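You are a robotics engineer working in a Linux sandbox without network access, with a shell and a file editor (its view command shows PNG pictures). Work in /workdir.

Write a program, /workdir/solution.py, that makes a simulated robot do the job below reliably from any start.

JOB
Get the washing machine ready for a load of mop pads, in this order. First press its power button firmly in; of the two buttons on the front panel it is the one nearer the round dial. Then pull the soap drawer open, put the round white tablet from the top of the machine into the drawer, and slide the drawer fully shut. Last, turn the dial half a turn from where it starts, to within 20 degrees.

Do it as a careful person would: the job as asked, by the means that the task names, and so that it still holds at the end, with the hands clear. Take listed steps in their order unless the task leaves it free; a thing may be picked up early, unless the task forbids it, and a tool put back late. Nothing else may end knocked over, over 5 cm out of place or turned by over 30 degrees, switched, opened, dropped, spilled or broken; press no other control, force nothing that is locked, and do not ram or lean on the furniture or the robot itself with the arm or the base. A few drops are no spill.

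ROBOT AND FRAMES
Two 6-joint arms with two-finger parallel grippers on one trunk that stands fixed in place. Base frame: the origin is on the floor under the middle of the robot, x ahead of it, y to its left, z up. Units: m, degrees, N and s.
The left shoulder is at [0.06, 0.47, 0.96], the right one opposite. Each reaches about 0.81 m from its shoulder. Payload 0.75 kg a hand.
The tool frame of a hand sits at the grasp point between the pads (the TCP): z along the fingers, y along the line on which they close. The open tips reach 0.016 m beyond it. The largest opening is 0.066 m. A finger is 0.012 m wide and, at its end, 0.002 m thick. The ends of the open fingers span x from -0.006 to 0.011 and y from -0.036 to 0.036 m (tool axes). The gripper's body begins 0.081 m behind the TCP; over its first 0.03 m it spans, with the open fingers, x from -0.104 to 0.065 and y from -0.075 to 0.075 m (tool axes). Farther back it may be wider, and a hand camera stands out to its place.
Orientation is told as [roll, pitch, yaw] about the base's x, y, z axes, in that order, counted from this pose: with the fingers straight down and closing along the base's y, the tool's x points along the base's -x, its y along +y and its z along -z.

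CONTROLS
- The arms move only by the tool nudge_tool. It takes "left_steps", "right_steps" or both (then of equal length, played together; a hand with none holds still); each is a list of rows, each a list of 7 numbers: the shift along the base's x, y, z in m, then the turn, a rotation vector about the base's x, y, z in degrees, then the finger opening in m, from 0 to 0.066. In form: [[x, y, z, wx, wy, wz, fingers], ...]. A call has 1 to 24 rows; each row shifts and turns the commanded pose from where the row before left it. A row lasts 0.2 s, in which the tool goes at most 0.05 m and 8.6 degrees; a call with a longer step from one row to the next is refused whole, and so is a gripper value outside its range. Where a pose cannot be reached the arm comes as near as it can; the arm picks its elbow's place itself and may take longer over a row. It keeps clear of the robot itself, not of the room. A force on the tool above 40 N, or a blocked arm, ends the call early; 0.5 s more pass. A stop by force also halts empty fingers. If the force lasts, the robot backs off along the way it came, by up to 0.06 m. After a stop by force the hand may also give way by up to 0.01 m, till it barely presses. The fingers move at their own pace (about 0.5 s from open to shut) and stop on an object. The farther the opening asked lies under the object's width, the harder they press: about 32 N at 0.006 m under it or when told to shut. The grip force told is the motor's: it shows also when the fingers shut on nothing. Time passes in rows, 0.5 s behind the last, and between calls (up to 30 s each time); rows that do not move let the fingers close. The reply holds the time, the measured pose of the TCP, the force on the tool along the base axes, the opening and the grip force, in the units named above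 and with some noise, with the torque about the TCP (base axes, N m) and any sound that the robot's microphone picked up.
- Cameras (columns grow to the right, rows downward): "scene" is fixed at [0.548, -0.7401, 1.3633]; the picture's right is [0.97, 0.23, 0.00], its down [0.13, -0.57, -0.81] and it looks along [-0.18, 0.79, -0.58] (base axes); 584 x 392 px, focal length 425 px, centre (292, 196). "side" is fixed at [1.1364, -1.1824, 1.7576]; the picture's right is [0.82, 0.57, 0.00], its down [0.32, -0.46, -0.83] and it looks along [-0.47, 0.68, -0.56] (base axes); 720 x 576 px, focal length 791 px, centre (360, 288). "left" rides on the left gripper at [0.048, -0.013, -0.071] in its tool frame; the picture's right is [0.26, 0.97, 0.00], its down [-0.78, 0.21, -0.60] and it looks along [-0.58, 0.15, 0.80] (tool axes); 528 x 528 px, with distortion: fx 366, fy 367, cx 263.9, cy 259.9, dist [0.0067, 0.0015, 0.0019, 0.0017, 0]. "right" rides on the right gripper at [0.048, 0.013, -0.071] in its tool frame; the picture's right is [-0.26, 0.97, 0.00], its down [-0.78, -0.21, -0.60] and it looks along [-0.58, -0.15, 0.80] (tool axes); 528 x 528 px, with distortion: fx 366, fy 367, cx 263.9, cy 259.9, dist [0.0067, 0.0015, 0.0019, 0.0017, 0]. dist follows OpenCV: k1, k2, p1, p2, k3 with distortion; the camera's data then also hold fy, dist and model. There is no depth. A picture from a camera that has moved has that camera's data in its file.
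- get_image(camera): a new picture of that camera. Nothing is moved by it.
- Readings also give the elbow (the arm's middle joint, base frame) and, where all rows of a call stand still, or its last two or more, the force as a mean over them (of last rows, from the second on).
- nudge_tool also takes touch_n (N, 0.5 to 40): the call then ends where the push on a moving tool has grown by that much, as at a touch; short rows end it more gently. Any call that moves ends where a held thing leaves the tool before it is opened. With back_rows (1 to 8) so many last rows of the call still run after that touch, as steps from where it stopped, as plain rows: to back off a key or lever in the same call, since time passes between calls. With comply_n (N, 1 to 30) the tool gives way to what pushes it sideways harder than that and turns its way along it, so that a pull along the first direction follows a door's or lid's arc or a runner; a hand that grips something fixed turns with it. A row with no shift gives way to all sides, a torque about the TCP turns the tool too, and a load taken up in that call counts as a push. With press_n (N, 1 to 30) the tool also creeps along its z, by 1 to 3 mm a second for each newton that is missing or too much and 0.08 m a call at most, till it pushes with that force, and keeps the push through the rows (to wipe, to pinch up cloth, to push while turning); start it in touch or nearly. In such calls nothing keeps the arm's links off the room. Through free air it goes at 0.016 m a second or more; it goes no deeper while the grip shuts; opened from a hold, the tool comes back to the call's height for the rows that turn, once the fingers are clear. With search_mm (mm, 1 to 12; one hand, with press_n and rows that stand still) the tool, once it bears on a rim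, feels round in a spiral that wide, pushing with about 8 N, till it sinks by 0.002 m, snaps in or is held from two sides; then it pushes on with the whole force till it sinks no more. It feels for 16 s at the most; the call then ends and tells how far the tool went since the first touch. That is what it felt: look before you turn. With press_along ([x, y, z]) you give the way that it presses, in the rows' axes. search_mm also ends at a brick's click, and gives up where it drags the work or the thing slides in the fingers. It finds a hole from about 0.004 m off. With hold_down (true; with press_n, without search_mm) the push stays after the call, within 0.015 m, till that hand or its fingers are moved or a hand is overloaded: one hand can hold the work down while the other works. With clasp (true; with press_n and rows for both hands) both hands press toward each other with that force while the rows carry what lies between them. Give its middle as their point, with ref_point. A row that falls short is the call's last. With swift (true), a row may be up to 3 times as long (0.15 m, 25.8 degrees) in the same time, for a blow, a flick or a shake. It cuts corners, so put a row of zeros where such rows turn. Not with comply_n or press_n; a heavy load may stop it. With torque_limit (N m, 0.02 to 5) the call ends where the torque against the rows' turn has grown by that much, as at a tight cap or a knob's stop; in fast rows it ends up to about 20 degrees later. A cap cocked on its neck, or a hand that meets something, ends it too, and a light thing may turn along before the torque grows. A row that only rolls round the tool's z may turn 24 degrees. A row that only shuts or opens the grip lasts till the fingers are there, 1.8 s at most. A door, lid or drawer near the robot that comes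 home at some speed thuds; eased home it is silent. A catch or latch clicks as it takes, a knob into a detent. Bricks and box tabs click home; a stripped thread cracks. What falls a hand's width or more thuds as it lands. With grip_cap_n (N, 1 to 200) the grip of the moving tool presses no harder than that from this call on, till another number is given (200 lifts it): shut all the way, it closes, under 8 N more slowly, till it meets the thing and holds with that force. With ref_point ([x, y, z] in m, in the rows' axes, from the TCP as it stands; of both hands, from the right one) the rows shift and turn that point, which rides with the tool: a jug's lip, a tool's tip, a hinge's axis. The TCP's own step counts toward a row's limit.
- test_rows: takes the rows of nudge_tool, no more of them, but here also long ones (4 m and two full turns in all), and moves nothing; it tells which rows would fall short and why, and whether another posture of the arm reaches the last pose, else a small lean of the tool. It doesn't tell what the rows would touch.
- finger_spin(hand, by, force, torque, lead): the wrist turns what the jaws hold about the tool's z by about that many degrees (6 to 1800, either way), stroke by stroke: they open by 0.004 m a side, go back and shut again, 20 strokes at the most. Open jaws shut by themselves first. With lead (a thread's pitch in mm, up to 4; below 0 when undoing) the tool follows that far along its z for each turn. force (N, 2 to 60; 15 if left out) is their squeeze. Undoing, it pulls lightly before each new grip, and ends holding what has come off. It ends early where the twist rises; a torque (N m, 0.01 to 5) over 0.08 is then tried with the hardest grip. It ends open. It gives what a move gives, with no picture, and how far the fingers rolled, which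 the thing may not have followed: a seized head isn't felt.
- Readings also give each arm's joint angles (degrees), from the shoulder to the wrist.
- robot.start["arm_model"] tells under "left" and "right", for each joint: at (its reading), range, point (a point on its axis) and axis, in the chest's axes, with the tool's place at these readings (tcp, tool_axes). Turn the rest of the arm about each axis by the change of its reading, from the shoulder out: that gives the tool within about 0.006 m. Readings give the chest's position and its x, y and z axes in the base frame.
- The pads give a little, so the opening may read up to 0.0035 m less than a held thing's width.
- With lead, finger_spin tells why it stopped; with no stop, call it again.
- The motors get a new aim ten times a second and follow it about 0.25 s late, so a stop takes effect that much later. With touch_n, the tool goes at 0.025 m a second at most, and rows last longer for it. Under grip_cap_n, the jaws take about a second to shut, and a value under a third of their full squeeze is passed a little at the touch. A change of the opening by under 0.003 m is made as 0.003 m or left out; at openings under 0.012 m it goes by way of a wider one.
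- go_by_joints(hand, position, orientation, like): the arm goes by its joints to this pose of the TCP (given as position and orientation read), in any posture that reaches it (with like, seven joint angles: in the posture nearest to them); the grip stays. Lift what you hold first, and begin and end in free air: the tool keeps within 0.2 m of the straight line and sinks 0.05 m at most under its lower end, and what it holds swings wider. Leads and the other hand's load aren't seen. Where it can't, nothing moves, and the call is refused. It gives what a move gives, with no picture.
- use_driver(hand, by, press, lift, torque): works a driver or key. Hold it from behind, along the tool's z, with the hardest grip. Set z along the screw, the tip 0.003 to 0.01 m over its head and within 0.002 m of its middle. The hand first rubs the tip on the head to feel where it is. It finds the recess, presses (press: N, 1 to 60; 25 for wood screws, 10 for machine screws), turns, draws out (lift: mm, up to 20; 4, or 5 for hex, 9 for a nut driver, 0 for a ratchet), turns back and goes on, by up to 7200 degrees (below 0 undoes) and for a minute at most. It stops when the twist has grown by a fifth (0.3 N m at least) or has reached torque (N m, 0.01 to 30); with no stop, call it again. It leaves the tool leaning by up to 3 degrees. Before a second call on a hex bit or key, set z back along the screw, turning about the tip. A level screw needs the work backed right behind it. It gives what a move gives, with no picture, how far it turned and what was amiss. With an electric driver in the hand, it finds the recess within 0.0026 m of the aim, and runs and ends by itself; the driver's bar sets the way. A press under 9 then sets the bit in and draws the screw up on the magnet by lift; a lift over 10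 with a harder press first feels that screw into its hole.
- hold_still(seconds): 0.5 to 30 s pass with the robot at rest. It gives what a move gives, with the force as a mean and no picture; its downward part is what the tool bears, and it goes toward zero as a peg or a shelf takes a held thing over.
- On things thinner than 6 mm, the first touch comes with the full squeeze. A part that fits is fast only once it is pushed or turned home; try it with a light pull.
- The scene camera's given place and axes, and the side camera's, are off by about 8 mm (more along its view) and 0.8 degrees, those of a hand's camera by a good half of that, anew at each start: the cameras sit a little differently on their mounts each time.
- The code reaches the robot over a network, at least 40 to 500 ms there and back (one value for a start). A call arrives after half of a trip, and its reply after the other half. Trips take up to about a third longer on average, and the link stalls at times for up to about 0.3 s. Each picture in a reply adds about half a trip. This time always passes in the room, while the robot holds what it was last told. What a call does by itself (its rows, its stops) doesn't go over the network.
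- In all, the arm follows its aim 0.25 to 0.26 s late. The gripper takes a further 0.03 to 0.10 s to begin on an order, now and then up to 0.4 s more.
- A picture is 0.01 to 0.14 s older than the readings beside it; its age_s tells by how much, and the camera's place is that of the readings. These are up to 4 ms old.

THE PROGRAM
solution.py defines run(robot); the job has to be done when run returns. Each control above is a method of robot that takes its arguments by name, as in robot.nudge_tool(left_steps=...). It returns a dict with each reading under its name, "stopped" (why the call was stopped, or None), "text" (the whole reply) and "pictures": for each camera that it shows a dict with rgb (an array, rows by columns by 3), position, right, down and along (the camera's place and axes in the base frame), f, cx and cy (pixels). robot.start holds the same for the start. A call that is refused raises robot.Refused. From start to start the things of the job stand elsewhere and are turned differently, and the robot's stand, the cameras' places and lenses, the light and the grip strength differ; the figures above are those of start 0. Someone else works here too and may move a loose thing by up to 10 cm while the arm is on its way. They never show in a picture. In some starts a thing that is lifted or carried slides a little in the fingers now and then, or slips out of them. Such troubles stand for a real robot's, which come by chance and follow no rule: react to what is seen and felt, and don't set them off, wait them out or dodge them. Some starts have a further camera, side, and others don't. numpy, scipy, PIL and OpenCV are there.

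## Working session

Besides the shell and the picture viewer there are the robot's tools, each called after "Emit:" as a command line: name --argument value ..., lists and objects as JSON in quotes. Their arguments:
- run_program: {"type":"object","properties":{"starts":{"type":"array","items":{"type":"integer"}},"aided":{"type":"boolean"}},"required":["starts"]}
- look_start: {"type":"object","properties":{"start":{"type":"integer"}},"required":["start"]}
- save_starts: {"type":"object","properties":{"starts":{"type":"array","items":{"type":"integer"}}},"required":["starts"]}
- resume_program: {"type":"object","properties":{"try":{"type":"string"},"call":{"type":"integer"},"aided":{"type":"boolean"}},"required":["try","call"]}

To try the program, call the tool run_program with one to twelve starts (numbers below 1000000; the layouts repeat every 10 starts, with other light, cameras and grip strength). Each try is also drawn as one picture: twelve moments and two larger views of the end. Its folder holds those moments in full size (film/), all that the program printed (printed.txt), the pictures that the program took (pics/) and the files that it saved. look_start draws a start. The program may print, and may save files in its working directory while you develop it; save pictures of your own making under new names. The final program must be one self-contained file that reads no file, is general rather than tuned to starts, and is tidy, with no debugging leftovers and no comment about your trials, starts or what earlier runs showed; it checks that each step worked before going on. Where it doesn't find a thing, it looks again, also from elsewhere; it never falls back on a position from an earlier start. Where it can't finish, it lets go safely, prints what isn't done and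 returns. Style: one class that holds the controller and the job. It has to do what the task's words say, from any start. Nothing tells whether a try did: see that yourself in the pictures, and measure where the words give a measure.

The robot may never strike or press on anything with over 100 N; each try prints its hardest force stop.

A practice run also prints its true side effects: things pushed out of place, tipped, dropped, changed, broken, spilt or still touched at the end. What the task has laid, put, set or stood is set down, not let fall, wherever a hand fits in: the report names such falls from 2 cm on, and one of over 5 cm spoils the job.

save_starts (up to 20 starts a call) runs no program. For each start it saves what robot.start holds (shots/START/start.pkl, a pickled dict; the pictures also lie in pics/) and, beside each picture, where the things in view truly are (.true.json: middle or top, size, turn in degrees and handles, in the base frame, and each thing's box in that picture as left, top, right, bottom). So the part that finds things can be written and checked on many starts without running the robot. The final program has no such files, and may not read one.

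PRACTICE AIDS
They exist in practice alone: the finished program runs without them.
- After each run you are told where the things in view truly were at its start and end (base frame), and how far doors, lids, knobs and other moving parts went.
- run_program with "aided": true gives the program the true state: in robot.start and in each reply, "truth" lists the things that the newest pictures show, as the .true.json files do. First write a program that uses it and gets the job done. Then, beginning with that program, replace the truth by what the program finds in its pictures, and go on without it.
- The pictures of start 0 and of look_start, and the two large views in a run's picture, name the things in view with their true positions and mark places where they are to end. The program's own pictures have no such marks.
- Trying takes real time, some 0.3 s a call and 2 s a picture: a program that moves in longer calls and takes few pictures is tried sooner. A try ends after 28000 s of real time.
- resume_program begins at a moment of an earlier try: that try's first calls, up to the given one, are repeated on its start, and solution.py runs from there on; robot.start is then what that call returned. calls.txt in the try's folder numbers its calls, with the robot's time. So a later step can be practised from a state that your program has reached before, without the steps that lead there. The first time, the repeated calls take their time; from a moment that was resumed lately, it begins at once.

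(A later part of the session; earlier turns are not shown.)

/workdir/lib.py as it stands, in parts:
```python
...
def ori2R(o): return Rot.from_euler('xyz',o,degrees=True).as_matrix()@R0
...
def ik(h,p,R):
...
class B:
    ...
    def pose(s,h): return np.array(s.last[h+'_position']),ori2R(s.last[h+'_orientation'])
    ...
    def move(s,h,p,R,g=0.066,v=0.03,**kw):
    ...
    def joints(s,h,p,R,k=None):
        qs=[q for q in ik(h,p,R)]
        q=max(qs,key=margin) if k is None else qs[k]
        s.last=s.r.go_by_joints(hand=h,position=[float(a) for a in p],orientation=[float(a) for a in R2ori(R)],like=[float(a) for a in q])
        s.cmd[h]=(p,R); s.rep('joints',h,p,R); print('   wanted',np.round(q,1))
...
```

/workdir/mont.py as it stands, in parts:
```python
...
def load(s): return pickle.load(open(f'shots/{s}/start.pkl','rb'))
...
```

View /workdir/pics/m1.png

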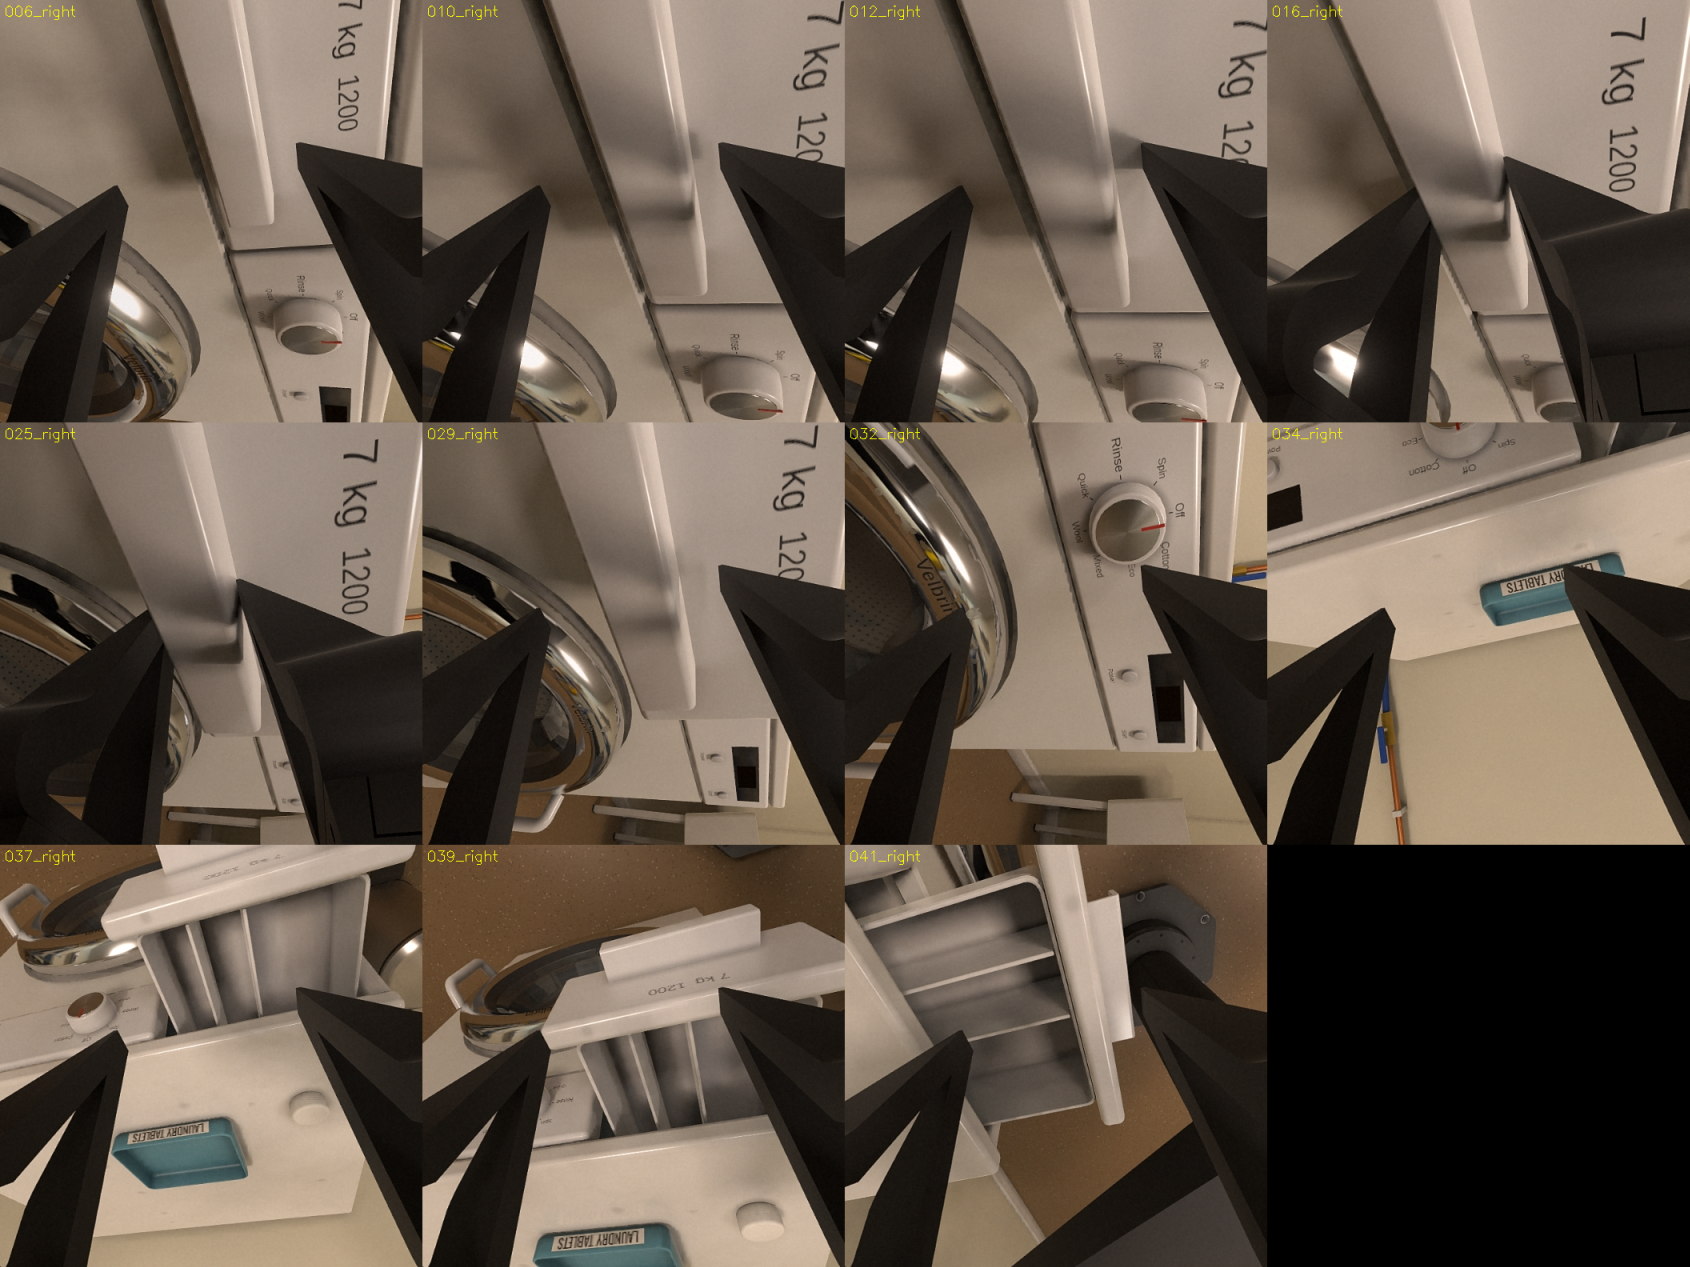

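View /workdir/pics/m.png

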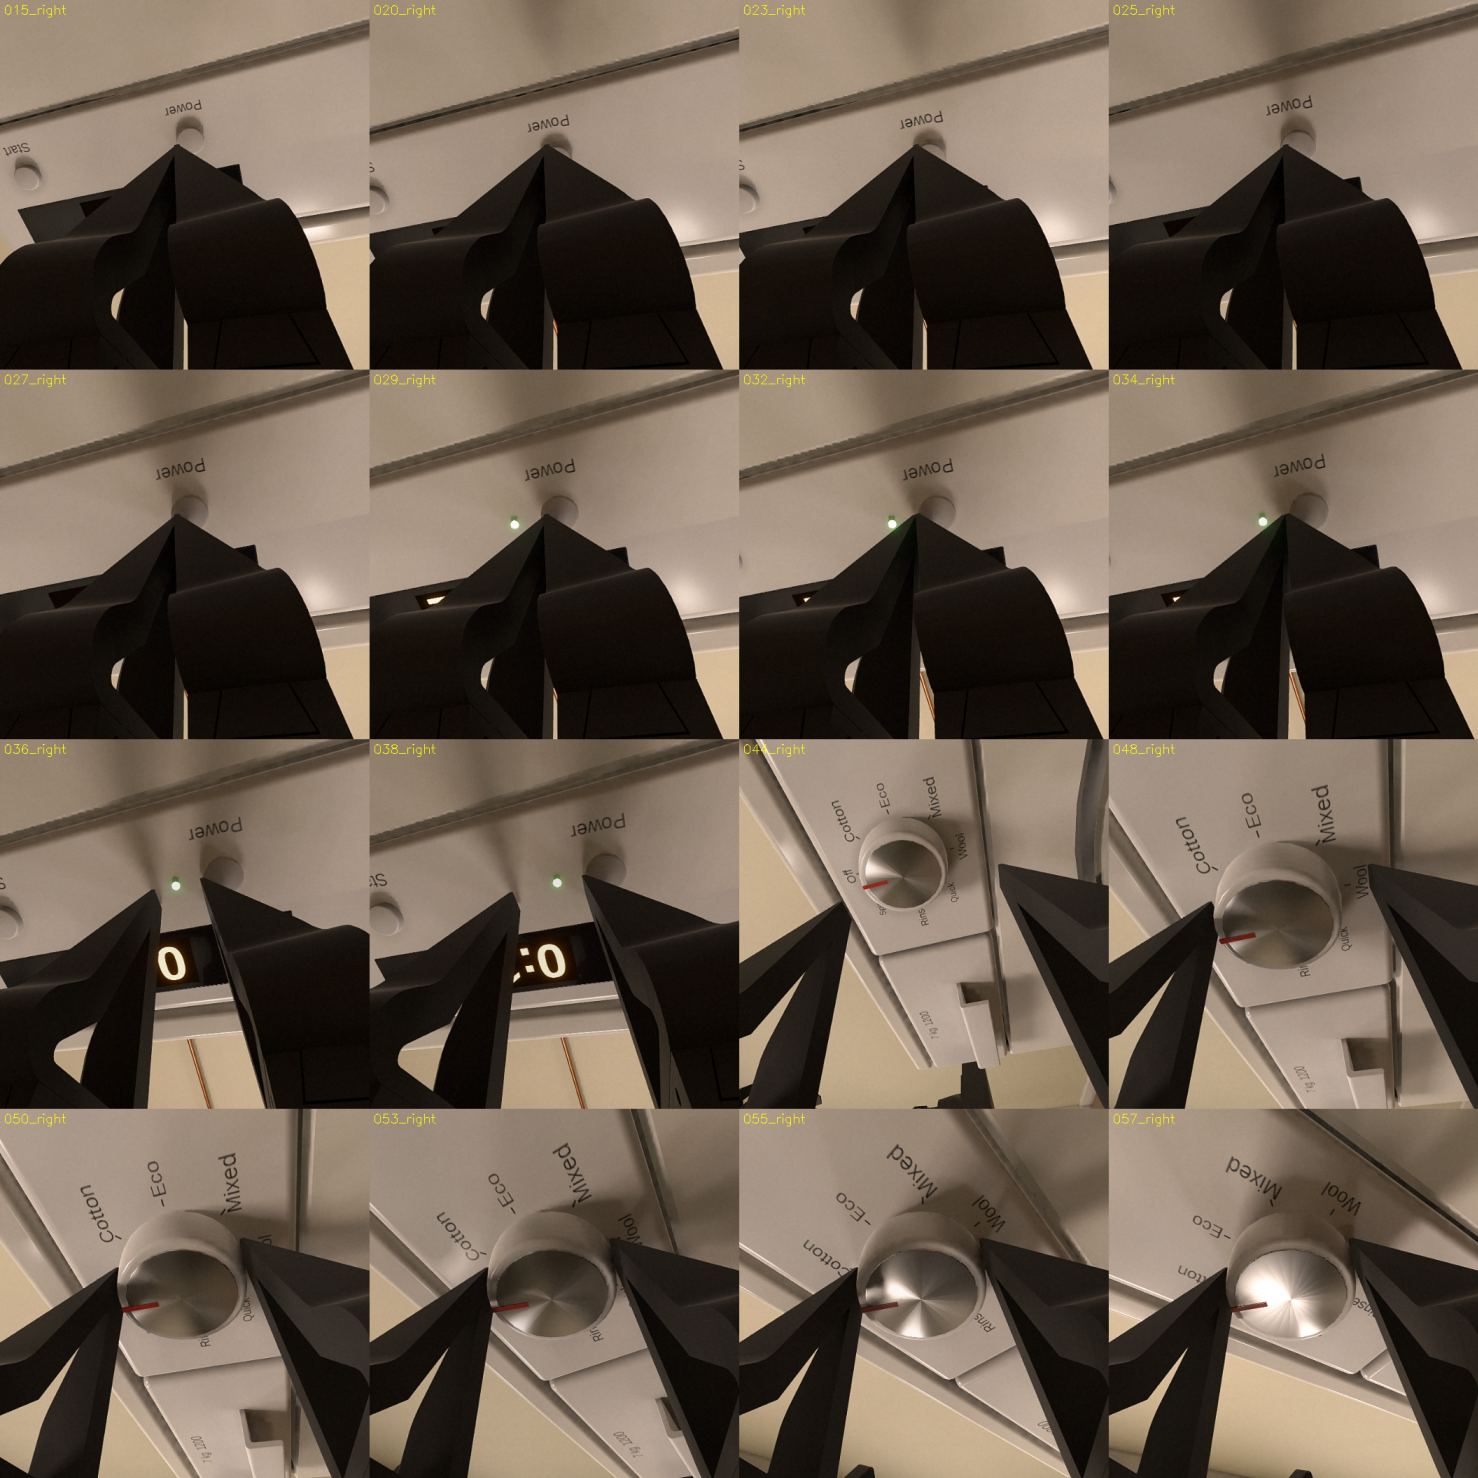

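```bash
cd /workdir && cat runs/006_start0/printed.txt | grep -v '^\[' | cut -c1-190 | head -70; head -30 runs/006_start0/calls.txt | cut -c1-200
```

```text
joints right [ 0.619 -0.458  1.127] err [ 0.0011  0.0028 -0.0028] [0.4 0.2 0.3] None [9.6, 5.7, 0.0, 100.3, 86.7, -23.4, -28.7] [-0.5, 0.0, 2.5] g 0.0659 0.1 []
   wanted [  9.4   5.4   0.  100.4  86.5 -23.6 -28.9]
move right [ 0.619 -0.458  1.127] err [ 0.0005  0.0014 -0.0046] [0.1 0.5 0.2] None [9.5, 5.7, 0.0, 100.5, 87.0, -23.4, -29.2] [-0.8, 1.0, 2.6] g 0.0399 0.1 []
joints right [ 0.619 -0.458  1.127] err [ 0.0009  0.0012 -0.0051] [0.  0.5 0.4] None [9.4, 5.7, 0.0, 100.6, -93.8, 23.3, 61.4] [1.7, -0.7, 4.2] g 0.0399 0.0 []
   wanted [  9.4   5.4   0.  100.4 -93.5  23.6  61.1]
move right [ 0.619 -0.458  1.127] err [ 0.0011  0.0011 -0.0052] [-0.   0.4  0.3] None [9.4, 5.7, 0.0, 100.6, -93.9, 23.3, 61.5] [0.6, 0.1, 4.7] g 0.0399 0.1 []
joints right [ 0.502 -0.339  0.88 ] err [-0.0003  0.001  -0.0017] [-0.7  0.3 -0. ] None [1.9, 18.0, 0.0, 127.2, -68.9, -38.9, 37.8] [3.1, 2.0, 6.0] g 0.0399 0.1 []
   wanted [  1.5  18.1   0.  127.3 -68.6 -39.8  37.7]
move right [ 0.64  -0.279  0.768] err [-0.0063 -0.0038 -0.0083] [-0.9  1.2 -0.2] None [6.8, 57.2, 0.0, 91.3, -50.0, -50.4, 24.9] [-10.6, -1.7, 8.7] g 0.0 25.1 []
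move right [ 0.646 -0.275  0.776] err [-0.0045 -0.0043 -0.0094] [-0.5  1.3 -0.4] None [6.9, 57.8, 0.0, 89.3, -50.1, -51.1, 25.9] [-12.1, -1.6, 9.2] g 0.0 25.5 []
   left [ 0.0018 -0.0006 -0.0011]
move right [ 0.645 -0.275  0.777] err [-0.0028 -0.0037 -0.0099] [-0.1  1.  -0.3] None [7.0, 57.8, 0.0, 89.2, -50.1, -51.3, 25.6] [-1.6, -1.5, 3.9] g 0.0 24.8 []
   left [ 0.0016  0.0006 -0.0005]
move right [ 0.662 -0.257  0.777] err [-0.0053 -0.0022 -0.009 ] [-0.   0.8  0. ] None [9.0, 59.8, 0.0, 83.9, -50.0, -48.6, 27.9] [-14.0, -2.7, 8.4] g 0.0 24.5 []
move right [ 0.663 -0.259  0.777] err [-0.0048 -0.001  -0.0113] [-0.2  0.8 -0.1] None [9.1, 59.9, 0.0, 83.6, -50.1, -47.5, 28.1] [-3.8, -0.6, 3.9] g 0.0 24.6 []
   left [ 0.0005  0.0012 -0.0023]
move right [ 0.663 -0.26   0.779] err [-0.0047  0.0004 -0.014 ] [-0.4  0.9  0. ] None [9.1, 59.9, 0.0, 83.7, -50.4, -47.5, 28.2] [5.5, 1.0, -2.4] g 0.0 25.0 []
   left [ 0.      0.0015 -0.0027]
move right [ 0.663 -0.262  0.782] err [-0.0061  0.0013 -0.0181] [-0.6  1.3  0.2] None [9.0, 59.9, 0.0, 83.9, -50.7, -47.5, 28.5] [8.9, 1.7, -5.6] g 0.0 25.5 []
   left [-0.0014  0.0009 -0.0041]
move right [ 0.666 -0.258  0.782] err [-0.0071 -0.0029 -0.0172] [-0.7  1.7  0. ] None [9.0, 59.8, 0.0, 83.4, -50.9, -46.8, 29.2] [-11.0, -2.3, 3.1] g 0.0 25.4 []
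    [] [0.31, -0.18, 0.1]
move right [ 0.67  -0.255  0.782] err [-0.0046 -0.0023 -0.0108] [-0.3  1.1 -0.1] None [9.3, 59.8, 0.0, 82.0, -51.0, -46.3, 30.0] [-14.0, -2.4, 7.4] g 0.0 24.8 []
    [] [0.1, -0.09, 0.1]
move right [ 0.673 -0.251  0.782] err [-0.0031 -0.0025 -0.0081] [-0.2  1.  -0.2] None [9.6, 60.2, 0.0, 80.5, -51.3, -45.7, 30.9] [-16.4, -4.0, 8.0] g 0.0 25.2 []
    [] [0.24, -0.19, 0.09]
move right [ 0.677 -0.248  0.782] err [-0.0045 -0.0044 -0.0085] [-0.2  1.   0.1] None [9.7, 60.6, 0.0, 79.5, -51.9, -45.3, 31.7] [-33.0, -11.8, 16.1] g 0.0 25.0 [('heard', 'click')]
    ['heard: click'] [0.3, -0.16, 0.1]
move right [ 0.68  -0.244  0.782] err [-0.0064 -0.0108 -0.0088] [-0.2  1.  -0.2] stopped in row 2 (right hand): the force on the tool passed its limit at 40 N (the readings are from after th
    ['stops so far: 1, the hardest at 40 N', 'stopped in row 2 (right hand): the force on the tool passed its limit at 40 N (the readings are from after the stop); the commanded pose is now 
move right [ 0.677 -0.251  0.773] err [-0.0014 -0.0031  0.0013] [-0.1  0.2 -0. ] None [9.5, 60.7, 0.0, 78.8, -52.5, -44.6, 32.5] [-23.7, -9.3, 9.0] g 0.0002 0.2 []
    ['stops so far: 1, the hardest at 40 N'] [0.33, -0.18, 0.14]
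move right [ 0.635 -0.294  0.773] err [0.0477 0.0322 0.0008] [-0.4 -0.1 -2. ] stopped in row 2 (right hand): the force on the tool passed its limit at 67 N (the readings are from after the s
    ['stops so far: 2, the hardest at 67 N', 'stopped in row 2 (right hand): the force on the tool passed its limit at 67 N (the readings are from after the stop); the commanded pose is now 
move right [ 0.661 -0.283  0.774] err [0.0305 0.0075 0.0017] [-0.1 -0.4 -2.8] stopped in row 1 (right hand): the force on the tool passed its limit at 67 N (the readings are from after the s
move right [ 0.524 -0.176  0.776] err [ 0.1599 -0.0877  0.0001] [ 54.7  64.7 -14. ] stopped in row 3 (right hand): the force on the tool passed its limit at 62 N (the readings are from after
move right [ 0.524 -0.176  0.776] err [ 0.1672 -0.0992  0.002 ] [ 55.6  63.2 -15.4] stopped in row 2 (right hand): the force on the tool passed its limit at 50 N (the readings are from after
   left [ 0.1672 -0.0992  0.002 ]
move right [ 0.524 -0.176  0.776] err [ 0.165  -0.0999  0.0033] [ 54.9  60.4 -15.2] stopped in row 2 (right hand): the force on the tool passed its limit at 45 N (the readings are from after
   left [ 0.165  -0.0999  0.0033]
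move right [ 0.524 -0.176  0.776] err [ 0.002  -0.0055 -0.0055] [-0.9  1.5  1.2] None [23.7, 58.2, 0.0, 108.1, -23.3, -75.6, -84.1] [8.8, 3.1, -14.3] g 0.0659 0.0 []
   left [ 0.002  -0.0055 -0.0055]
move right [ 0.552 -0.148  0.776] err [ 0.0029 -0.0053  0.0119] [-0.3 -0.4  1.3] None [25.8, 58.3, 0.0, 100.3, -21.9, -70.1, -82.8] [-9.7, -5.8, 9.5] g 0.0659 0.2 []
move right [ 0.555 -0.137  0.764] err [ 0.0034 -0.0051  0.0112] [-0.6 -0.3  1.7] None [27.4, 60.8, 0.0, 97.3, -19.2, -68.9, -83.1] [-9.4, -5.8, 10.3] g 0.0659 0.0 []
   left [ 0.0005  0.0002 -0.0007]
move right [ 0.555 -0.137  0.764] err [ 0.0052 -0.0046  0.0155] [-0.1 -0.9  1.6] None [27.4, 60.6, 0.0, 97.1, -19.1, -69.4, -83.1] [-10.5, -7.9, 8.6] g 0.0512 31.8 []
    ['stops so far: 6, the hardest at 67 N'] [0.14, -0.1, 0.0]
move right [ 0.555 -0.137  0.764] err [ 0.0051 -0.0046  0.0154] [ 0.1 -1.2  1.6] None [27.4, 60.7, 0.0, 97.1, -19.1, -69.4, -68.2] [-16.5, -10.6, 12.6] g 0.0512 32.8 []
    ['stops so far: 6, the hardest at 67 N'] [0.69, -0.78, -0.02]
move right [ 0.555 -0.137  0.764] err [ 0.0052 -0.0044  0.0151] [ 0.3 -1.5  1.3] None [27.5, 60.7, 0.0, 97.0, -18.8, -69.4, -53.3] [-19.1, -13.1, 13.8] g 0.0512 31.3 []
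    ['stops so far: 6, the hardest at 67 N'] [0.26, -0.39, -0.16]
move right [ 0.555 -0.137  0.764] err [ 0.0049 -0.0041  0.0147] [ 0.4 -1.8  0.7] None [27.7, 60.8, 0.0, 97.0, -18.2, -69.4, -38.7] [-15.2, -14.0, 9.5] g 0.0514 31.9 [('heard', 'click')]
    ['heard: click', 'stops so far: 6, the hardest at 67 N'] [0.18, -0.35, 0.42]
move right [ 0.555 -0.137  0.764] err [ 0.0048 -0.004   0.0146] [ 0.7 -1.8  0.4] None [27.7, 60.8, 0.0, 97.1, -18.2, -69.4, -23.6] [-17.1, -12.0, 11.2] g 0.0512 31.9 []
    ['stops so far: 6, the hardest at 67 N'] [0.01, 0.02, -0.02]
move right [ 0.555 -0.137  0.764] err [ 0.0047 -0.0038  0.0145] [ 0.6 -2.   0. ] None [27.8, 60.8, 0.0, 97.1, -18.0, -69.4, -8.8] [-12.4, -13.1, 7.0] g 0.0514 31.7 []
    ['stops so far: 6, the hardest at 67 N'] [0.32, -0.44, 0.53]
move right [ 0.555 -0.137  0.764] err [ 0.0046 -0.0036  0.0144] [ 0.4 -2.2 -0.5] None [27.9, 60.7, 0.0, 97.1, -17.9, -69.3, 5.9] [-13.0, -11.8, 7.0] g 0.0514 32.2 [('heard', 'click')]
    ['heard: click', 'stops so far: 6, the hardest at 67 N'] [0.37, -0.52, 0.63]
move right [ 0.555 -0.137  0.764] err [ 0.0047 -0.0036  0.0146] [ 0.6 -1.9 -0.8] None [27.9, 60.7, 0.0, 97.1, -17.8, -69.3, 21.2] [-12.8, -12.7, 5.0] g 0.0514 32.0 []
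    ['stops so far: 6, the hardest at 67 N'] [0.46, -0.65, 0.68]
move right [ 0.555 -0.137  0.764] err [ 0.0046 -0.0034  0.0146] [ 0.2 -1.9 -1. ] None [27.9, 60.6, 0.0, 97.2, -18.0, -69.0, 35.9] [-18.7, -16.7, 8.4] g 0.0514 31.7 []
    ['stops so far: 6, the hardest at 67 N'] [0.55, -0.73, 0.63]
move right [ 0.555 -0.137  0.764] err [ 0.0042 -0.0036  0.0149] [ 0.3 -1.9 -1. ] None [27.9, 60.6, 0.0, 97.3, -18.0, -69.2, 36.1] [0.9, 1.0, 0.0] g 0.0659 0.0 []
    ['stops so far: 6, the hardest at 67 N'] [-0.15, 0.14, 0.0]
move right [ 0.519 -0.173  0.764] err [ 0.001  -0.0032 -0.0066] [-0.9  1.2 -1.4] None [26.0, 59.7, 0.0, 108.0, -18.8, -75.7, 34.6] [7.0, 5.4, -14.5] g 0.0659 0.1 []
1 3.1 s go_by_joints
2 4.2 s nudge_tool
3 4.3 s get_image
4 4.6 s get_image
5 9.0 s go_by_joints
6 9.9 s nudge_tool
7 10.1 s get_image
8 10.3 s get_image
9 12.5 s go_by_joints
10 14.6 s nudge_tool
11 15.5 s nudge_tool
12 16.3 s nudge_tool
13 16.5 s get_image
14 17.4 s nudge_tool
15 18.4 s nudge_tool
16 19.3 s nudge_tool
17 20.2 s nudge_tool
18 20.3 s get_image
19 21.7 s nudge_tool
20 21.8 s get_image
21 23.2 s nudge_tool
22 23.3 s get_image
23 24.7 s nudge_tool
24 24.8 s get_image
25 26.2 s nudge_tool
26 26.4 s get_image
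27 27.5 s nudge_tool
28 27.7 s get_image
29 29.0 s nudge_tool
30 29.2 s get_image
```

```bash
cd /workdir && cat >> lib.py <<'EOF'
def fk(h,q):
    s=1 if h=='right' else -1; a=np.radians(q)
    r=0.3*np.sin(a[1])+0.0596*np.cos(a[1])+0.3*np.sin(a[1]+a[3]); z=0.3*np.cos(a[1])-0.0596*np.sin(a[1])+0.3*np.cos(a[1]+a[3])
    R=Rot.from_euler('ZY',[s*a[0],a[1]+a[3]]).as_matrix()@Rot.from_euler('ZYZ',[s*a[4],a[5],s*a[6]]).as_matrix()
    return np.array([0.06+r*np.cos(s*a[0]),-0.47*s+r*np.sin(s*a[0]),0.96+z])+0.1997*R[:,2],R
EOF
cat > body.py <<'EOF'
def run(robot):
    b=B(robot); L=[]; rng=np.random.default_rng(1)
    try:
      for h in('right','left'):
        q0=np.array(b.last[h+'_joint angles']); print(h,fk(h,q0)[0],b.pose(h)[0])
        for k,q in enumerate(([10,20,0,70,20,70,10],[-5,45,0,50,-40,40,30],[0,15,0,120,-50,-40,20],[-20,55,0,100,-30,-60,60])):
            q=np.array(q,float); p,R=fk(h,q); br=int(q[5]<0)
            b.joints(h,p,R,br); L.append((h,k,'j',q,dict(b.last,truth=None)))
            b.last=robot.hold_still(seconds=2); L.append((h,k,'h',q,dict(b.last,truth=None)))
            offs=[np.full(7,x) for x in [3]+list(np.arange(2.6,-3.1,-0.4))+list(np.arange(-2.6,3.1,0.4))]
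            o=offs[-1]
            for i in range(14): o=o+rng.normal(size=7)*(2 if i%3==0 else 0.6); offs.append(o)
            for o in offs:
                o=o.copy(); o[2]=0
                b.move(h,*fk(h,q+o)); L.append((h,k,'m',q+o,dict(b.last,truth=None)))
            b.last=robot.hold_still(seconds=2); L.append((h,k,'h',q+o,dict(b.last,truth=None)))
        b.joints(h,*fk(h,np.array([-10,0,0,90,0,80,0.])),0)
    finally:
        pickle.dump(L,open('log.pkl','wb'))
EOF
cat lib.py body.py > solution.py; python -c "
from lib import *
for q in ([10,20,0,70,20,70,10],[-5,45,0,50,-40,40,30],[0,15,0,120,-50,-40,20],[-20,55,0,100,-30,-60,60],[-10,0,0,90,0,80,0.]):
  for h in ('right','left'):
    p,R=fk(h,np.array(q,float)); print(h,p,R[:,2],ik(h,p,R)[int(q[5]<0)])
"
```

```text
right [ 0.5678 -0.3153  1.0452] [ 0.281   0.3759 -0.883 ] [10. 20.  0. 70. 20. 70. 10.]
left [0.5678 0.3153 1.0452] [ 0.281  -0.3759 -0.883 ] [10. 20.  0. 70. 20. 70. 10.]
right [ 0.7471 -0.6129  0.9925] [ 0.6815 -0.4744 -0.5573] [ -5.  45.   0.  50. -40.  40.  30.]
left [0.7471 0.6129 0.9925] [ 0.6815  0.4744 -0.5573] [ -5.  45.   0.  50. -40.  40.  30.]
right [ 0.5739 -0.3717  0.9724] [ 0.8338  0.4924 -0.2495] [  0.  15.   0. 120. -50. -40.  20.]
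left [0.5739 0.3717 0.9724] [ 0.8338 -0.4924 -0.2495] [  0.  15.   0. 120. -50. -40.  20.]
right [ 0.639  -0.5887  0.7842] [ 0.9854  0.1021 -0.1362] [-20.  55.   0. 100. -30. -60.  60.]
left [0.639  0.5887 0.7842] [ 0.9854 -0.1021 -0.1362] [-20.  55.   0. 100. -30. -60.  60.]
right [ 0.4483 -0.5385  1.0633] [ 0.171  -0.0302 -0.9848] [-10.   0.   0.  90.   0.  80.   0.]
left [0.4483 0.5385 1.0633] [ 0.171   0.0302 -0.9848] [-10.   0.   0.  90.   0.  80.   0.]
```

```bash
cd /workdir && python - <<'EOF'
s=open('body.py').read()
s=s.replace("enumerate(([10,20,0,70,20,70,10],[-5,45,0,50,-40,40,30],[0,15,0,120,-50,-40,20],[-20,55,0,100,-30,-60,60]))","enumerate(([10,20,0,70,20,70,10],[-5,45,0,50,-40,40,30],[0,15,0,120,-50,-40,20],[-20,55,0,100,-30,-60,60]) if h=='right' else ([35,20,0,70,20,70,10],[30,5,0,115,-50,-40,20]))")
s=s.replace("        b.joints(h,*fk(h,np.array([-10,0,0,90,0,80,0.])),0)","        if h=='right': b.joints(h,*fk(h,np.array([-10,0,0,90,0,80,0.])),0)")
open('body.py','w').write(s)
EOF
cat lib.py body.py > solution.py
```

```text
(no output)
```

Emit:
run_program --starts '[1,4,16]' --aided true

```text
start 1: the program ran to its end; ended at 264 s after 289 calls; force stops 0; side effects: none; picture: runs/007_start1/film.png
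truly, at the start (base frame, m): washing machine power button middle [0.681, -0.238, 0.76], slid to -0.0 (shut 0.0, open 0.002); washing machine soap drawer middle [0.503, 0.058, 0.77], slid to 0.0 (shut 0.0, open 0.2); laundry tablet middle [0.707, -0.187, 0.86], turned 64.0 degrees; washing machine program dial middle [0.566, -0.134, 0.776], turned to -0.0 degrees (shut 0.0, open 315.0)
truly, at the end (base frame, m): washing machine power button middle [0.681, -0.238, 0.76], slid to -0.0 (shut 0.0, open 0.002); washing machine soap drawer middle [0.503, 0.058, 0.77], slid to 0.0 (shut 0.0, open 0.2); laundry tablet middle [0.707, -0.187, 0.86], turned 64.0 degrees; washing machine program dial middle [0.566, -0.134, 0.776], turned to -0.0 degrees (shut 0.0, open 315.0)
truly, parts that move: washing machine power button slides from 0 (shut) to 2 (open) mm: -0 at the start, -0 to -0 on the way, -0 at the end; washing machine soap drawer slides from 0 (shut) to 200 (open) mm: 0 at the start, 0 to 0 on the way, 0 at the end; washing machine program dial turns from 0 (shut) to 315 (open) degrees: -0 at the start, -0 to -0 on the way, -0 at the end; washing machine start button slides from 0 (shut) to 2 (open) mm: -0 at the start, -0 to -0 on the way, -0 at the end
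01  -0.0015] [ 0.3 -0.1 -0.1] None [32.4, 7.6, 0.0, 117.6, -47.9, -37.4, 22.6] [2.8, 0.3, 4.1] g 0.0661 0.0 []
move left [0.449 0.113 1.045] err [ 0.0008  0.0019 -0.0012] [ 0.3 -0.2 -0.2] None [32.6, 8.1, 0.0, 118.1, -47.6, -37.3, 23.0] [3.1, -0.1, 4.9] g 0.0661 0.1 []
move left [0.461 0.129 1.041] err [-0.0018 -0.0003 -0.0027] [0.4 0.1 0. ] None [30.8, 8.3, 0.0, 118.8, -46.7, -37.4, 23.8] [1.8, -2.2, 6.9] g 0.0661 0.0 []
move left [0.472 0.136 1.049] err [-0.0037  0.0015 -0.0079] [ 1.   0.9 -0.1] None [29.4, 8.4, 0.0, 118.6, -46.1, -38.1, 23.8] [-10.6, 4.8, 2.1] g 0.0661 0.1 []
move left [0.477 0.142 1.04 ] err [-0.0018  0.0005 -0.0057] [ 0.5  0.6 -0.2] None [28.6, 9.3, 0.0, 118.6, -45.5, -38.5, 23.0] [-4.5, 1.6, 3.9] g 0.0661 0.1 []
move left [0.495 0.149 1.016] err [-0.0046  0.0005 -0.0075] [ 0.6  0.6 -0.4] None [27.5, 12.6, 0.0, 117.5, -45.4, -37.0, 22.8] [-11.7, 6.2, 1.6] g 0.0661 0.0 []
move left [0.49  0.147 1.016] err [-0.0004  0.0025 -0.0116] [0.7 1.2 0.1] None [27.6, 12.6, 0.0, 117.4, -46.6, -35.9, 24.8] [-7.9, 5.7, -2.0] g 0.0661 0.0 []
move left [0.493 0.147 1.023] err [-0.0029  0.0006 -0.0134] [ 0.8  1.6 -0.1] None [27.5, 12.6, 0.0, 116.7, -47.7, -36.5, 24.5] [-8.1, 3.0, -0.9] g 0.0661 0.0 []
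move left [0.515 0.158 1.021] err [-0.0046 -0.0002 -0.0078] [ 0.6  0.4 -0.5] None [26.4, 13.2, 0.0, 114.4, -46.3, -33.2, 26.0] [-11.9, 6.2, 2.0] g 0.0661 0.0 []
move left [0.515 0.153 1.026] err [-0.0021  0.0021 -0.0086] [ 0.7  0.7 -0.2] None [26.6, 13.4, 0.0, 113.7, -46.3, -33.1, 27.2] [-10.5, 7.6, 1.9] g 0.0661 0.2 []
move left [0.509 0.151 1.027] err [ 0.002   0.0019 -0.0102] [0.6 1.1 0.2] None [26.8, 13.4, 0.0, 113.6, -47.0, -33.1, 27.3] [3.2, -2.3, 1.0] g 0.0661 0.1 []
move left [0.521 0.177 0.998] err [-0.0005 -0.0022 -0.003 ] [ 0.4 -0.  -0.2] None [24.4, 14.8, 0.0, 115.1, -46.0, -33.3, 26.8] [1.8, -2.9, 4.8] g 0.0661 0.0 []
move left [0.521 0.181 0.988] err [-0.0002 -0.0027 -0.0019] [ 0.2 -0.1 -0.2] None [24.0, 15.3, 0.0, 115.6, -46.0, -33.3, 26.6] [1.0, -1.9, 4.5] g 0.0661 0.1 []
move left [0.517 0.174 0.985] err [ 0.0011  0.0009 -0.0035] [ 0.2  0.1 -0.1] None [24.5, 15.5, 0.0, 115.9, -45.5, -33.2, 27.6] [-1.3, 1.7, 4.4] g 0.0661 0.0 []
move left [0.522 0.172 1.039] err [ 0.0013  0.0016 -0.028 ] [1.3 2.8 0.3] None [24.6, 13.5, 0.0, 114.2, -45.3, -32.3, 28.9] [-0.1, 0.4, -9.6] g 0.0661 0.1 []
move left [0.525 0.172 1.039] err [-0.0007  0.0008 -0.023 ] [1.3 2.5 0. ] None [24.6, 13.3, 0.0, 113.8, -45.6, -32.6, 27.9] [-1.3, 0.2, -4.0] g 0.0661 0.2 []

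start 4: the program ran to its end; ended at 267 s after 289 calls; force stops 0; side effects: none; picture: runs/007_start4/film.png
truly, at the start (base frame, m): washing machine power button middle [0.681, -0.238, 0.76], slid to -0.0 (shut 0.0, open 0.002); washing machine soap drawer middle [0.503, 0.058, 0.77], slid to 0.0 (shut 0.0, open 0.2); laundry tablet middle [0.603, -0.124, 0.86], turned 54.0 degrees; washing machine program dial middle [0.566, -0.134, 0.776], turned to -0.0 degrees (shut 0.0, open 315.0)
truly, at the end (base frame, m): washing machine power button middle [0.681, -0.238, 0.76], slid to -0.0 (shut 0.0, open 0.002); washing machine soap drawer middle [0.503, 0.058, 0.77], slid to 0.0 (shut 0.0, open 0.2); laundry tablet middle [0.603, -0.124, 0.86], turned 54.0 degrees; washing machine program dial middle [0.566, -0.134, 0.776], turned to -0.0 degrees (shut 0.0, open 315.0)
truly, parts that move: washing machine power button slides from 0 (shut) to 2 (open) mm: -0 at the start, -0 to -0 on the way, -0 at the end; washing machine soap drawer slides from 0 (shut) to 200 (open) mm: 0 at the start, 0 to 0 on the way, 0 at the end; washing machine program dial turns from 0 (shut) to 315 (open) degrees: -0 at the start, -0 to -0 on the way, -0 at the end; washing machine start button slides from 0 (shut) to 2 (open) mm: -0 at the start, -0 to -0 on the way, -0 at the end
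] err [ 0.0005  0.0014 -0.0007] [ 0.1 -0.3 -0.2] None [32.3, 7.7, 0.0, 117.7, -47.6, -37.8, 22.3] [2.7, 0.8, 5.0] g 0.066 0.0 []
move left [0.449 0.113 1.045] err [ 0.0002  0.0011 -0.0002] [ 0.2 -0.2 -0.3] None [32.8, 8.0, 0.0, 118.0, -47.6, -37.2, 23.0] [2.3, -0.3, 4.8] g 0.066 0.0 []
move left [0.461 0.129 1.041] err [-0.0022 -0.0014 -0.0005] [ 0.7 -0.3 -0.2] None [31.0, 8.1, 0.0, 118.6, -47.0, -37.1, 23.8] [1.4, -1.1, 7.0] g 0.066 0.1 []
move left [0.472 0.136 1.049] err [-0.0029  0.0015 -0.0081] [ 1.2  0.8 -0. ] None [29.4, 8.4, 0.0, 118.5, -46.1, -38.0, 23.8] [-13.6, 4.6, 0.6] g 0.066 0.0 []
move left [0.477 0.142 1.04 ] err [-0.0024 -0.0006 -0.0041] [ 0.5  0.3 -0.2] None [28.8, 9.2, 0.0, 118.5, -45.3, -38.2, 22.6] [-1.4, 0.2, 4.9] g 0.066 0.0 []
move left [0.495 0.149 1.016] err [-0.0048  0.0005 -0.0066] [ 0.3  0.7 -0.3] None [27.5, 12.5, 0.0, 117.6, -45.3, -37.1, 22.9] [-13.3, 6.8, 1.2] g 0.066 0.1 []
move left [0.49  0.147 1.016] err [-0.0003  0.0025 -0.0107] [0.7 0.8 0.1] None [27.6, 12.6, 0.0, 117.4, -46.2, -36.0, 24.2] [-1.4, 3.2, -2.5] g 0.066 0.0 []
move left [0.493 0.147 1.023] err [-0.0037  0.0012 -0.0157] [1.2 1.8 0.1] None [27.5, 12.6, 0.0, 117.0, -47.9, -36.2, 24.5] [-9.6, 4.1, -0.7] g 0.066 0.0 []
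move left [0.515 0.158 1.021] err [-0.0054 -0.0005 -0.0083] [ 0.6  0.5 -0.4] None [26.6, 13.1, 0.0, 114.6, -45.8, -33.2, 25.6] [-12.7, 7.3, 0.8] g 0.066 0.0 []
move left [0.515 0.153 1.026] err [-0.0033  0.0018 -0.0089] [0.9 0.8 0.1] None [26.9, 13.2, 0.0, 113.8, -45.9, -32.7, 26.9] [-10.8, 9.7, 0.5] g 0.066 0.0 []
move left [0.509 0.151 1.027] err [ 0.0009  0.0015 -0.0096] [0.6 1.  0.3] None [27.0, 13.2, 0.0, 113.8, -46.5, -32.9, 26.8] [-0.2, -0.5, 1.1] g 0.066 0.0 []
move left [0.521 0.177 0.998] err [-0.0009 -0.0019  0.0009] [ 0.3 -0.  -0.2] None [24.4, 14.3, 0.0, 114.9, -46.6, -33.0, 27.6] [2.6, -1.5, 4.8] g 0.066 0.1 []
move left [0.521 0.181 0.988] err [-0.0006 -0.0017 -0.0013] [ 0.2  0.1 -0.1] None [23.9, 15.0, 0.0, 115.7, -46.3, -33.1, 27.0] [2.4, -1.8, 6.2] g 0.066 0.0 []
move left [0.517 0.174 0.985] err [ 0.0014  0.0008 -0.0003] [ 0.3 -0.1 -0.2] None [24.6, 15.2, 0.0, 115.7, -45.9, -32.8, 28.0] [2.5, 0.8, 4.7] g 0.066 0.0 []
move left [0.522 0.172 1.039] err [-0.0001  0.0012 -0.0281] [1.2 2.8 0.1] None [24.7, 13.4, 0.0, 114.4, -45.5, -32.5, 29.0] [0.2, 1.4, -10.6] g 0.066 0.1 []
move left [0.525 0.172 1.039] err [-0.0015  0.0005 -0.0247] [1.4 2.6 0.1] None [24.7, 13.4, 0.0, 113.9, -45.3, -32.5, 27.7] [-3.1, 2.4, -6.2] g 0.066 0.0 []

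start 16: the program ran to its end; ended at 303 s after 289 calls; force stops 0; side effects: none; picture: runs/007_start16/film.png
truly, at the start (base frame, m): washing machine power button middle [0.681, -0.238, 0.76], slid to -0.0 (shut 0.0, open 0.002); washing machine soap drawer middle [0.503, 0.058, 0.77], slid to 0.0 (shut 0.0, open 0.2); laundry tablet middle [0.719, 0.207, 0.86], turned -167.0 degrees; washing machine program dial middle [0.566, -0.134, 0.776], turned to -0.0 degrees (shut 0.0, open 315.0)
truly, at the end (base frame, m): washing machine power button middle [0.681, -0.238, 0.76], slid to -0.0 (shut 0.0, open 0.002); washing machine soap drawer middle [0.503, 0.058, 0.77], slid to 0.0 (shut 0.0, open 0.2); laundry tablet middle [0.719, 0.207, 0.86], turned -167.0 degrees; washing machine program dial middle [0.566, -0.134, 0.776], turned to -0.0 degrees (shut 0.0, open 315.0)
truly, parts that move: washing machine power button slides from 0 (shut) to 2 (open) mm: -0 at the start, -0 to -0 on the way, -0 at the end; washing machine soap drawer slides from 0 (shut) to 200 (open) mm: 0 at the start, 0 to 0 on the way, 0 at the end; washing machine program dial turns from 0 (shut) to 315 (open) degrees: -0 at the start, -0 to -0 on the way, -0 at the end; washing machine start button slides from 0 (shut) to 2 (open) mm: -0 at the start, -0 to -0 on the way, -0 at the end
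 err [ 0.0011  0.0013 -0.0008] [ 0.2 -0.3 -0.1] None [32.2, 7.7, 0.0, 117.5, -48.0, -37.6, 22.5] [2.5, 0.1, 5.2] g 0.066 0.0 []
move left [0.449 0.113 1.045] err [0.0015 0.0006 0.0004] [ 0.1 -0.1  0.2] None [32.9, 8.1, 0.0, 117.8, -47.1, -36.8, 23.0] [2.5, 0.2, 4.8] g 0.066 0.2 []
move left [0.461 0.129 1.041] err [-0.0007 -0.0012 -0.0018] [ 0.9 -0.2 -0.2] None [30.8, 8.4, 0.0, 118.4, -47.2, -37.1, 24.0] [1.7, -2.2, 6.0] g 0.066 0.1 []
move left [0.472 0.136 1.049] err [-0.0028 -0.0004 -0.0088] [ 0.9  1.  -0.2] None [29.5, 8.7, 0.0, 118.3, -46.0, -38.1, 23.9] [-12.4, 5.7, 2.3] g 0.066 0.0 []
move left [0.477 0.142 1.04 ] err [-0.0013 -0.0011 -0.0042] [ 0.5  0.3 -0.4] None [28.7, 9.4, 0.0, 118.2, -45.6, -38.4, 22.8] [-3.2, 1.4, 4.6] g 0.066 0.1 []
move left [0.495 0.149 1.016] err [-0.0043 -0.     -0.0082] [ 0.6  0.7 -0.6] None [27.5, 12.7, 0.0, 117.3, -45.7, -37.1, 23.2] [-12.4, 6.0, 0.7] g 0.066 0.0 []
move left [0.49  0.147 1.016] err [-0.      0.0015 -0.0117] [0.8 0.9 0.3] None [27.8, 12.8, 0.0, 117.3, -45.9, -35.9, 23.9] [-2.6, 2.8, -0.8] g 0.066 0.0 []
move left [0.493 0.147 1.023] err [-0.0032  0.0008 -0.0159] [ 1.   1.6 -0.1] None [27.5, 12.8, 0.0, 116.9, -47.6, -36.5, 24.2] [-7.9, 2.8, -1.4] g 0.066 0.0 []
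move left [0.515 0.158 1.021] err [-0.0049 -0.0007 -0.0086] [ 0.7  0.5 -0.6] None [26.5, 13.3, 0.0, 114.4, -46.5, -33.1, 26.1] [-12.4, 5.5, 1.3] g 0.066 0.0 []
move left [0.515 0.153 1.026] err [-0.0019  0.0025 -0.0091] [0.8 0.6 0.2] None [26.7, 13.3, 0.0, 113.7, -45.7, -32.9, 26.7] [-11.7, 7.5, 0.7] g 0.066 0.1 []
move left [0.509 0.151 1.027] err [ 0.0015  0.0019 -0.0107] [0.6 1.2 0.4] None [26.9, 13.3, 0.0, 113.7, -46.6, -32.9, 27.0] [3.1, -1.3, 0.1] g 0.066 0.0 []
move left [0.521 0.177 0.998] err [ 0.     -0.0018 -0.0028] [ 0.4  0.1 -0.2] None [24.4, 14.7, 0.0, 115.0, -46.0, -33.1, 27.0] [2.5, -1.8, 6.2] g 0.066 0.1 []
move left [0.521 0.181 0.988] err [ 0.0005 -0.0006 -0.0016] [ 0.2  0.  -0.1] None [23.7, 15.2, 0.0, 115.5, -46.8, -33.3, 27.3] [1.8, -1.8, 5.5] g 0.066 0.1 []
move left [0.517 0.174 0.985] err [ 0.0017  0.0014 -0.0019] [ 0.3 -0.2  0. ] None [24.5, 15.3, 0.0, 115.9, -45.6, -33.1, 27.5] [3.0, -0.8, 4.0] g 0.066 0.0 []
move left [0.522 0.172 1.039] err [-0.0006  0.0007 -0.0272] [1.7 2.7 0.1] None [24.8, 13.1, 0.0, 114.3, -45.8, -31.8, 29.1] [0.0, 1.1, -8.6] g 0.066 0.1 []
move left [0.525 0.172 1.039] err [-0.0024 -0.0002 -0.0217] [ 1.2  2.4 -0. ] None [24.8, 13.1, 0.0, 114.0, -45.2, -32.4, 27.6] [-4.3, 0.7, -4.2] g 0.066 0.0 []
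```

```bash
cd /workdir && cat > fr.py <<'EOF'
from lib import *
import pickle,cv2,sys
def plot(series,W=900,H=150,rng=(-2.5,2.5)):
    im=np.full((H,W,3),255,np.uint8)
    for y in (-2,-1,0,1,2):
        yy=int(H*(rng[1]-y)/(rng[1]-rng[0])); cv2.line(im,(0,yy),(W,yy),(200,200,200) if y else (120,120,120))
    for s,c in zip(series,[(255,0,0),(0,160,0),(0,0,255),(0,0,0)]):
        P=np.c_[np.linspace(0,W-1,len(s)),H*(rng[1]-np.array(s))/(rng[1]-rng[0])].astype(np.int32)
        cv2.polylines(im,[P],False,c,1,cv2.LINE_AA)
    im[-1]=0
    return im
D=[]
for s in (1,4,16):
    L=pickle.load(open(f'runs/007_start{s}/log.pkl','rb'))
    qc=np.array([l[3] for l in L]); qm=np.array([ik(l[0],np.array(l[4][l[0]+'_position']),ori2R(l[4][l[0]+'_orientation']))[int(l[3][5]<0)] for l in L]); qr=np.array([l[4][l[0]+'_joint angles'] for l in L])
    print(np.std(qm-qr,0),np.mean(qm-qr,0)); D.append((qc,qm,L))
ims=[]
for j in (0,1,3,4,5,6):
    d=np.r_[0,np.diff(D[0][0][:,j])]
    ims.append(plot([d[1][:,j]-d[0][:,j] for d in D]+[np.clip(d,-0.2,0.2)+2.2],W=1700,H=200))
cv2.imwrite('pics/m.png',np.vstack(ims)[...,::-1])
EOF
python fr.py
```

```text
[0.035  0.0435 0.     0.058  0.0852 0.055  0.072 ] [ 0.0022 -0.0054  0.      0.02    0.0156 -0.0472  0.0318]
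[0.0362 0.0434 0.     0.06   0.085  0.0573 0.0745] [ 0.0025 -0.0086  0.      0.0256  0.0165 -0.0492  0.0307]
[0.0378 0.0403 0.     0.0588 0.0821 0.0546 0.0781] [ 0.0051 -0.0073  0.      0.0212  0.0142 -0.0477  0.0314]
```

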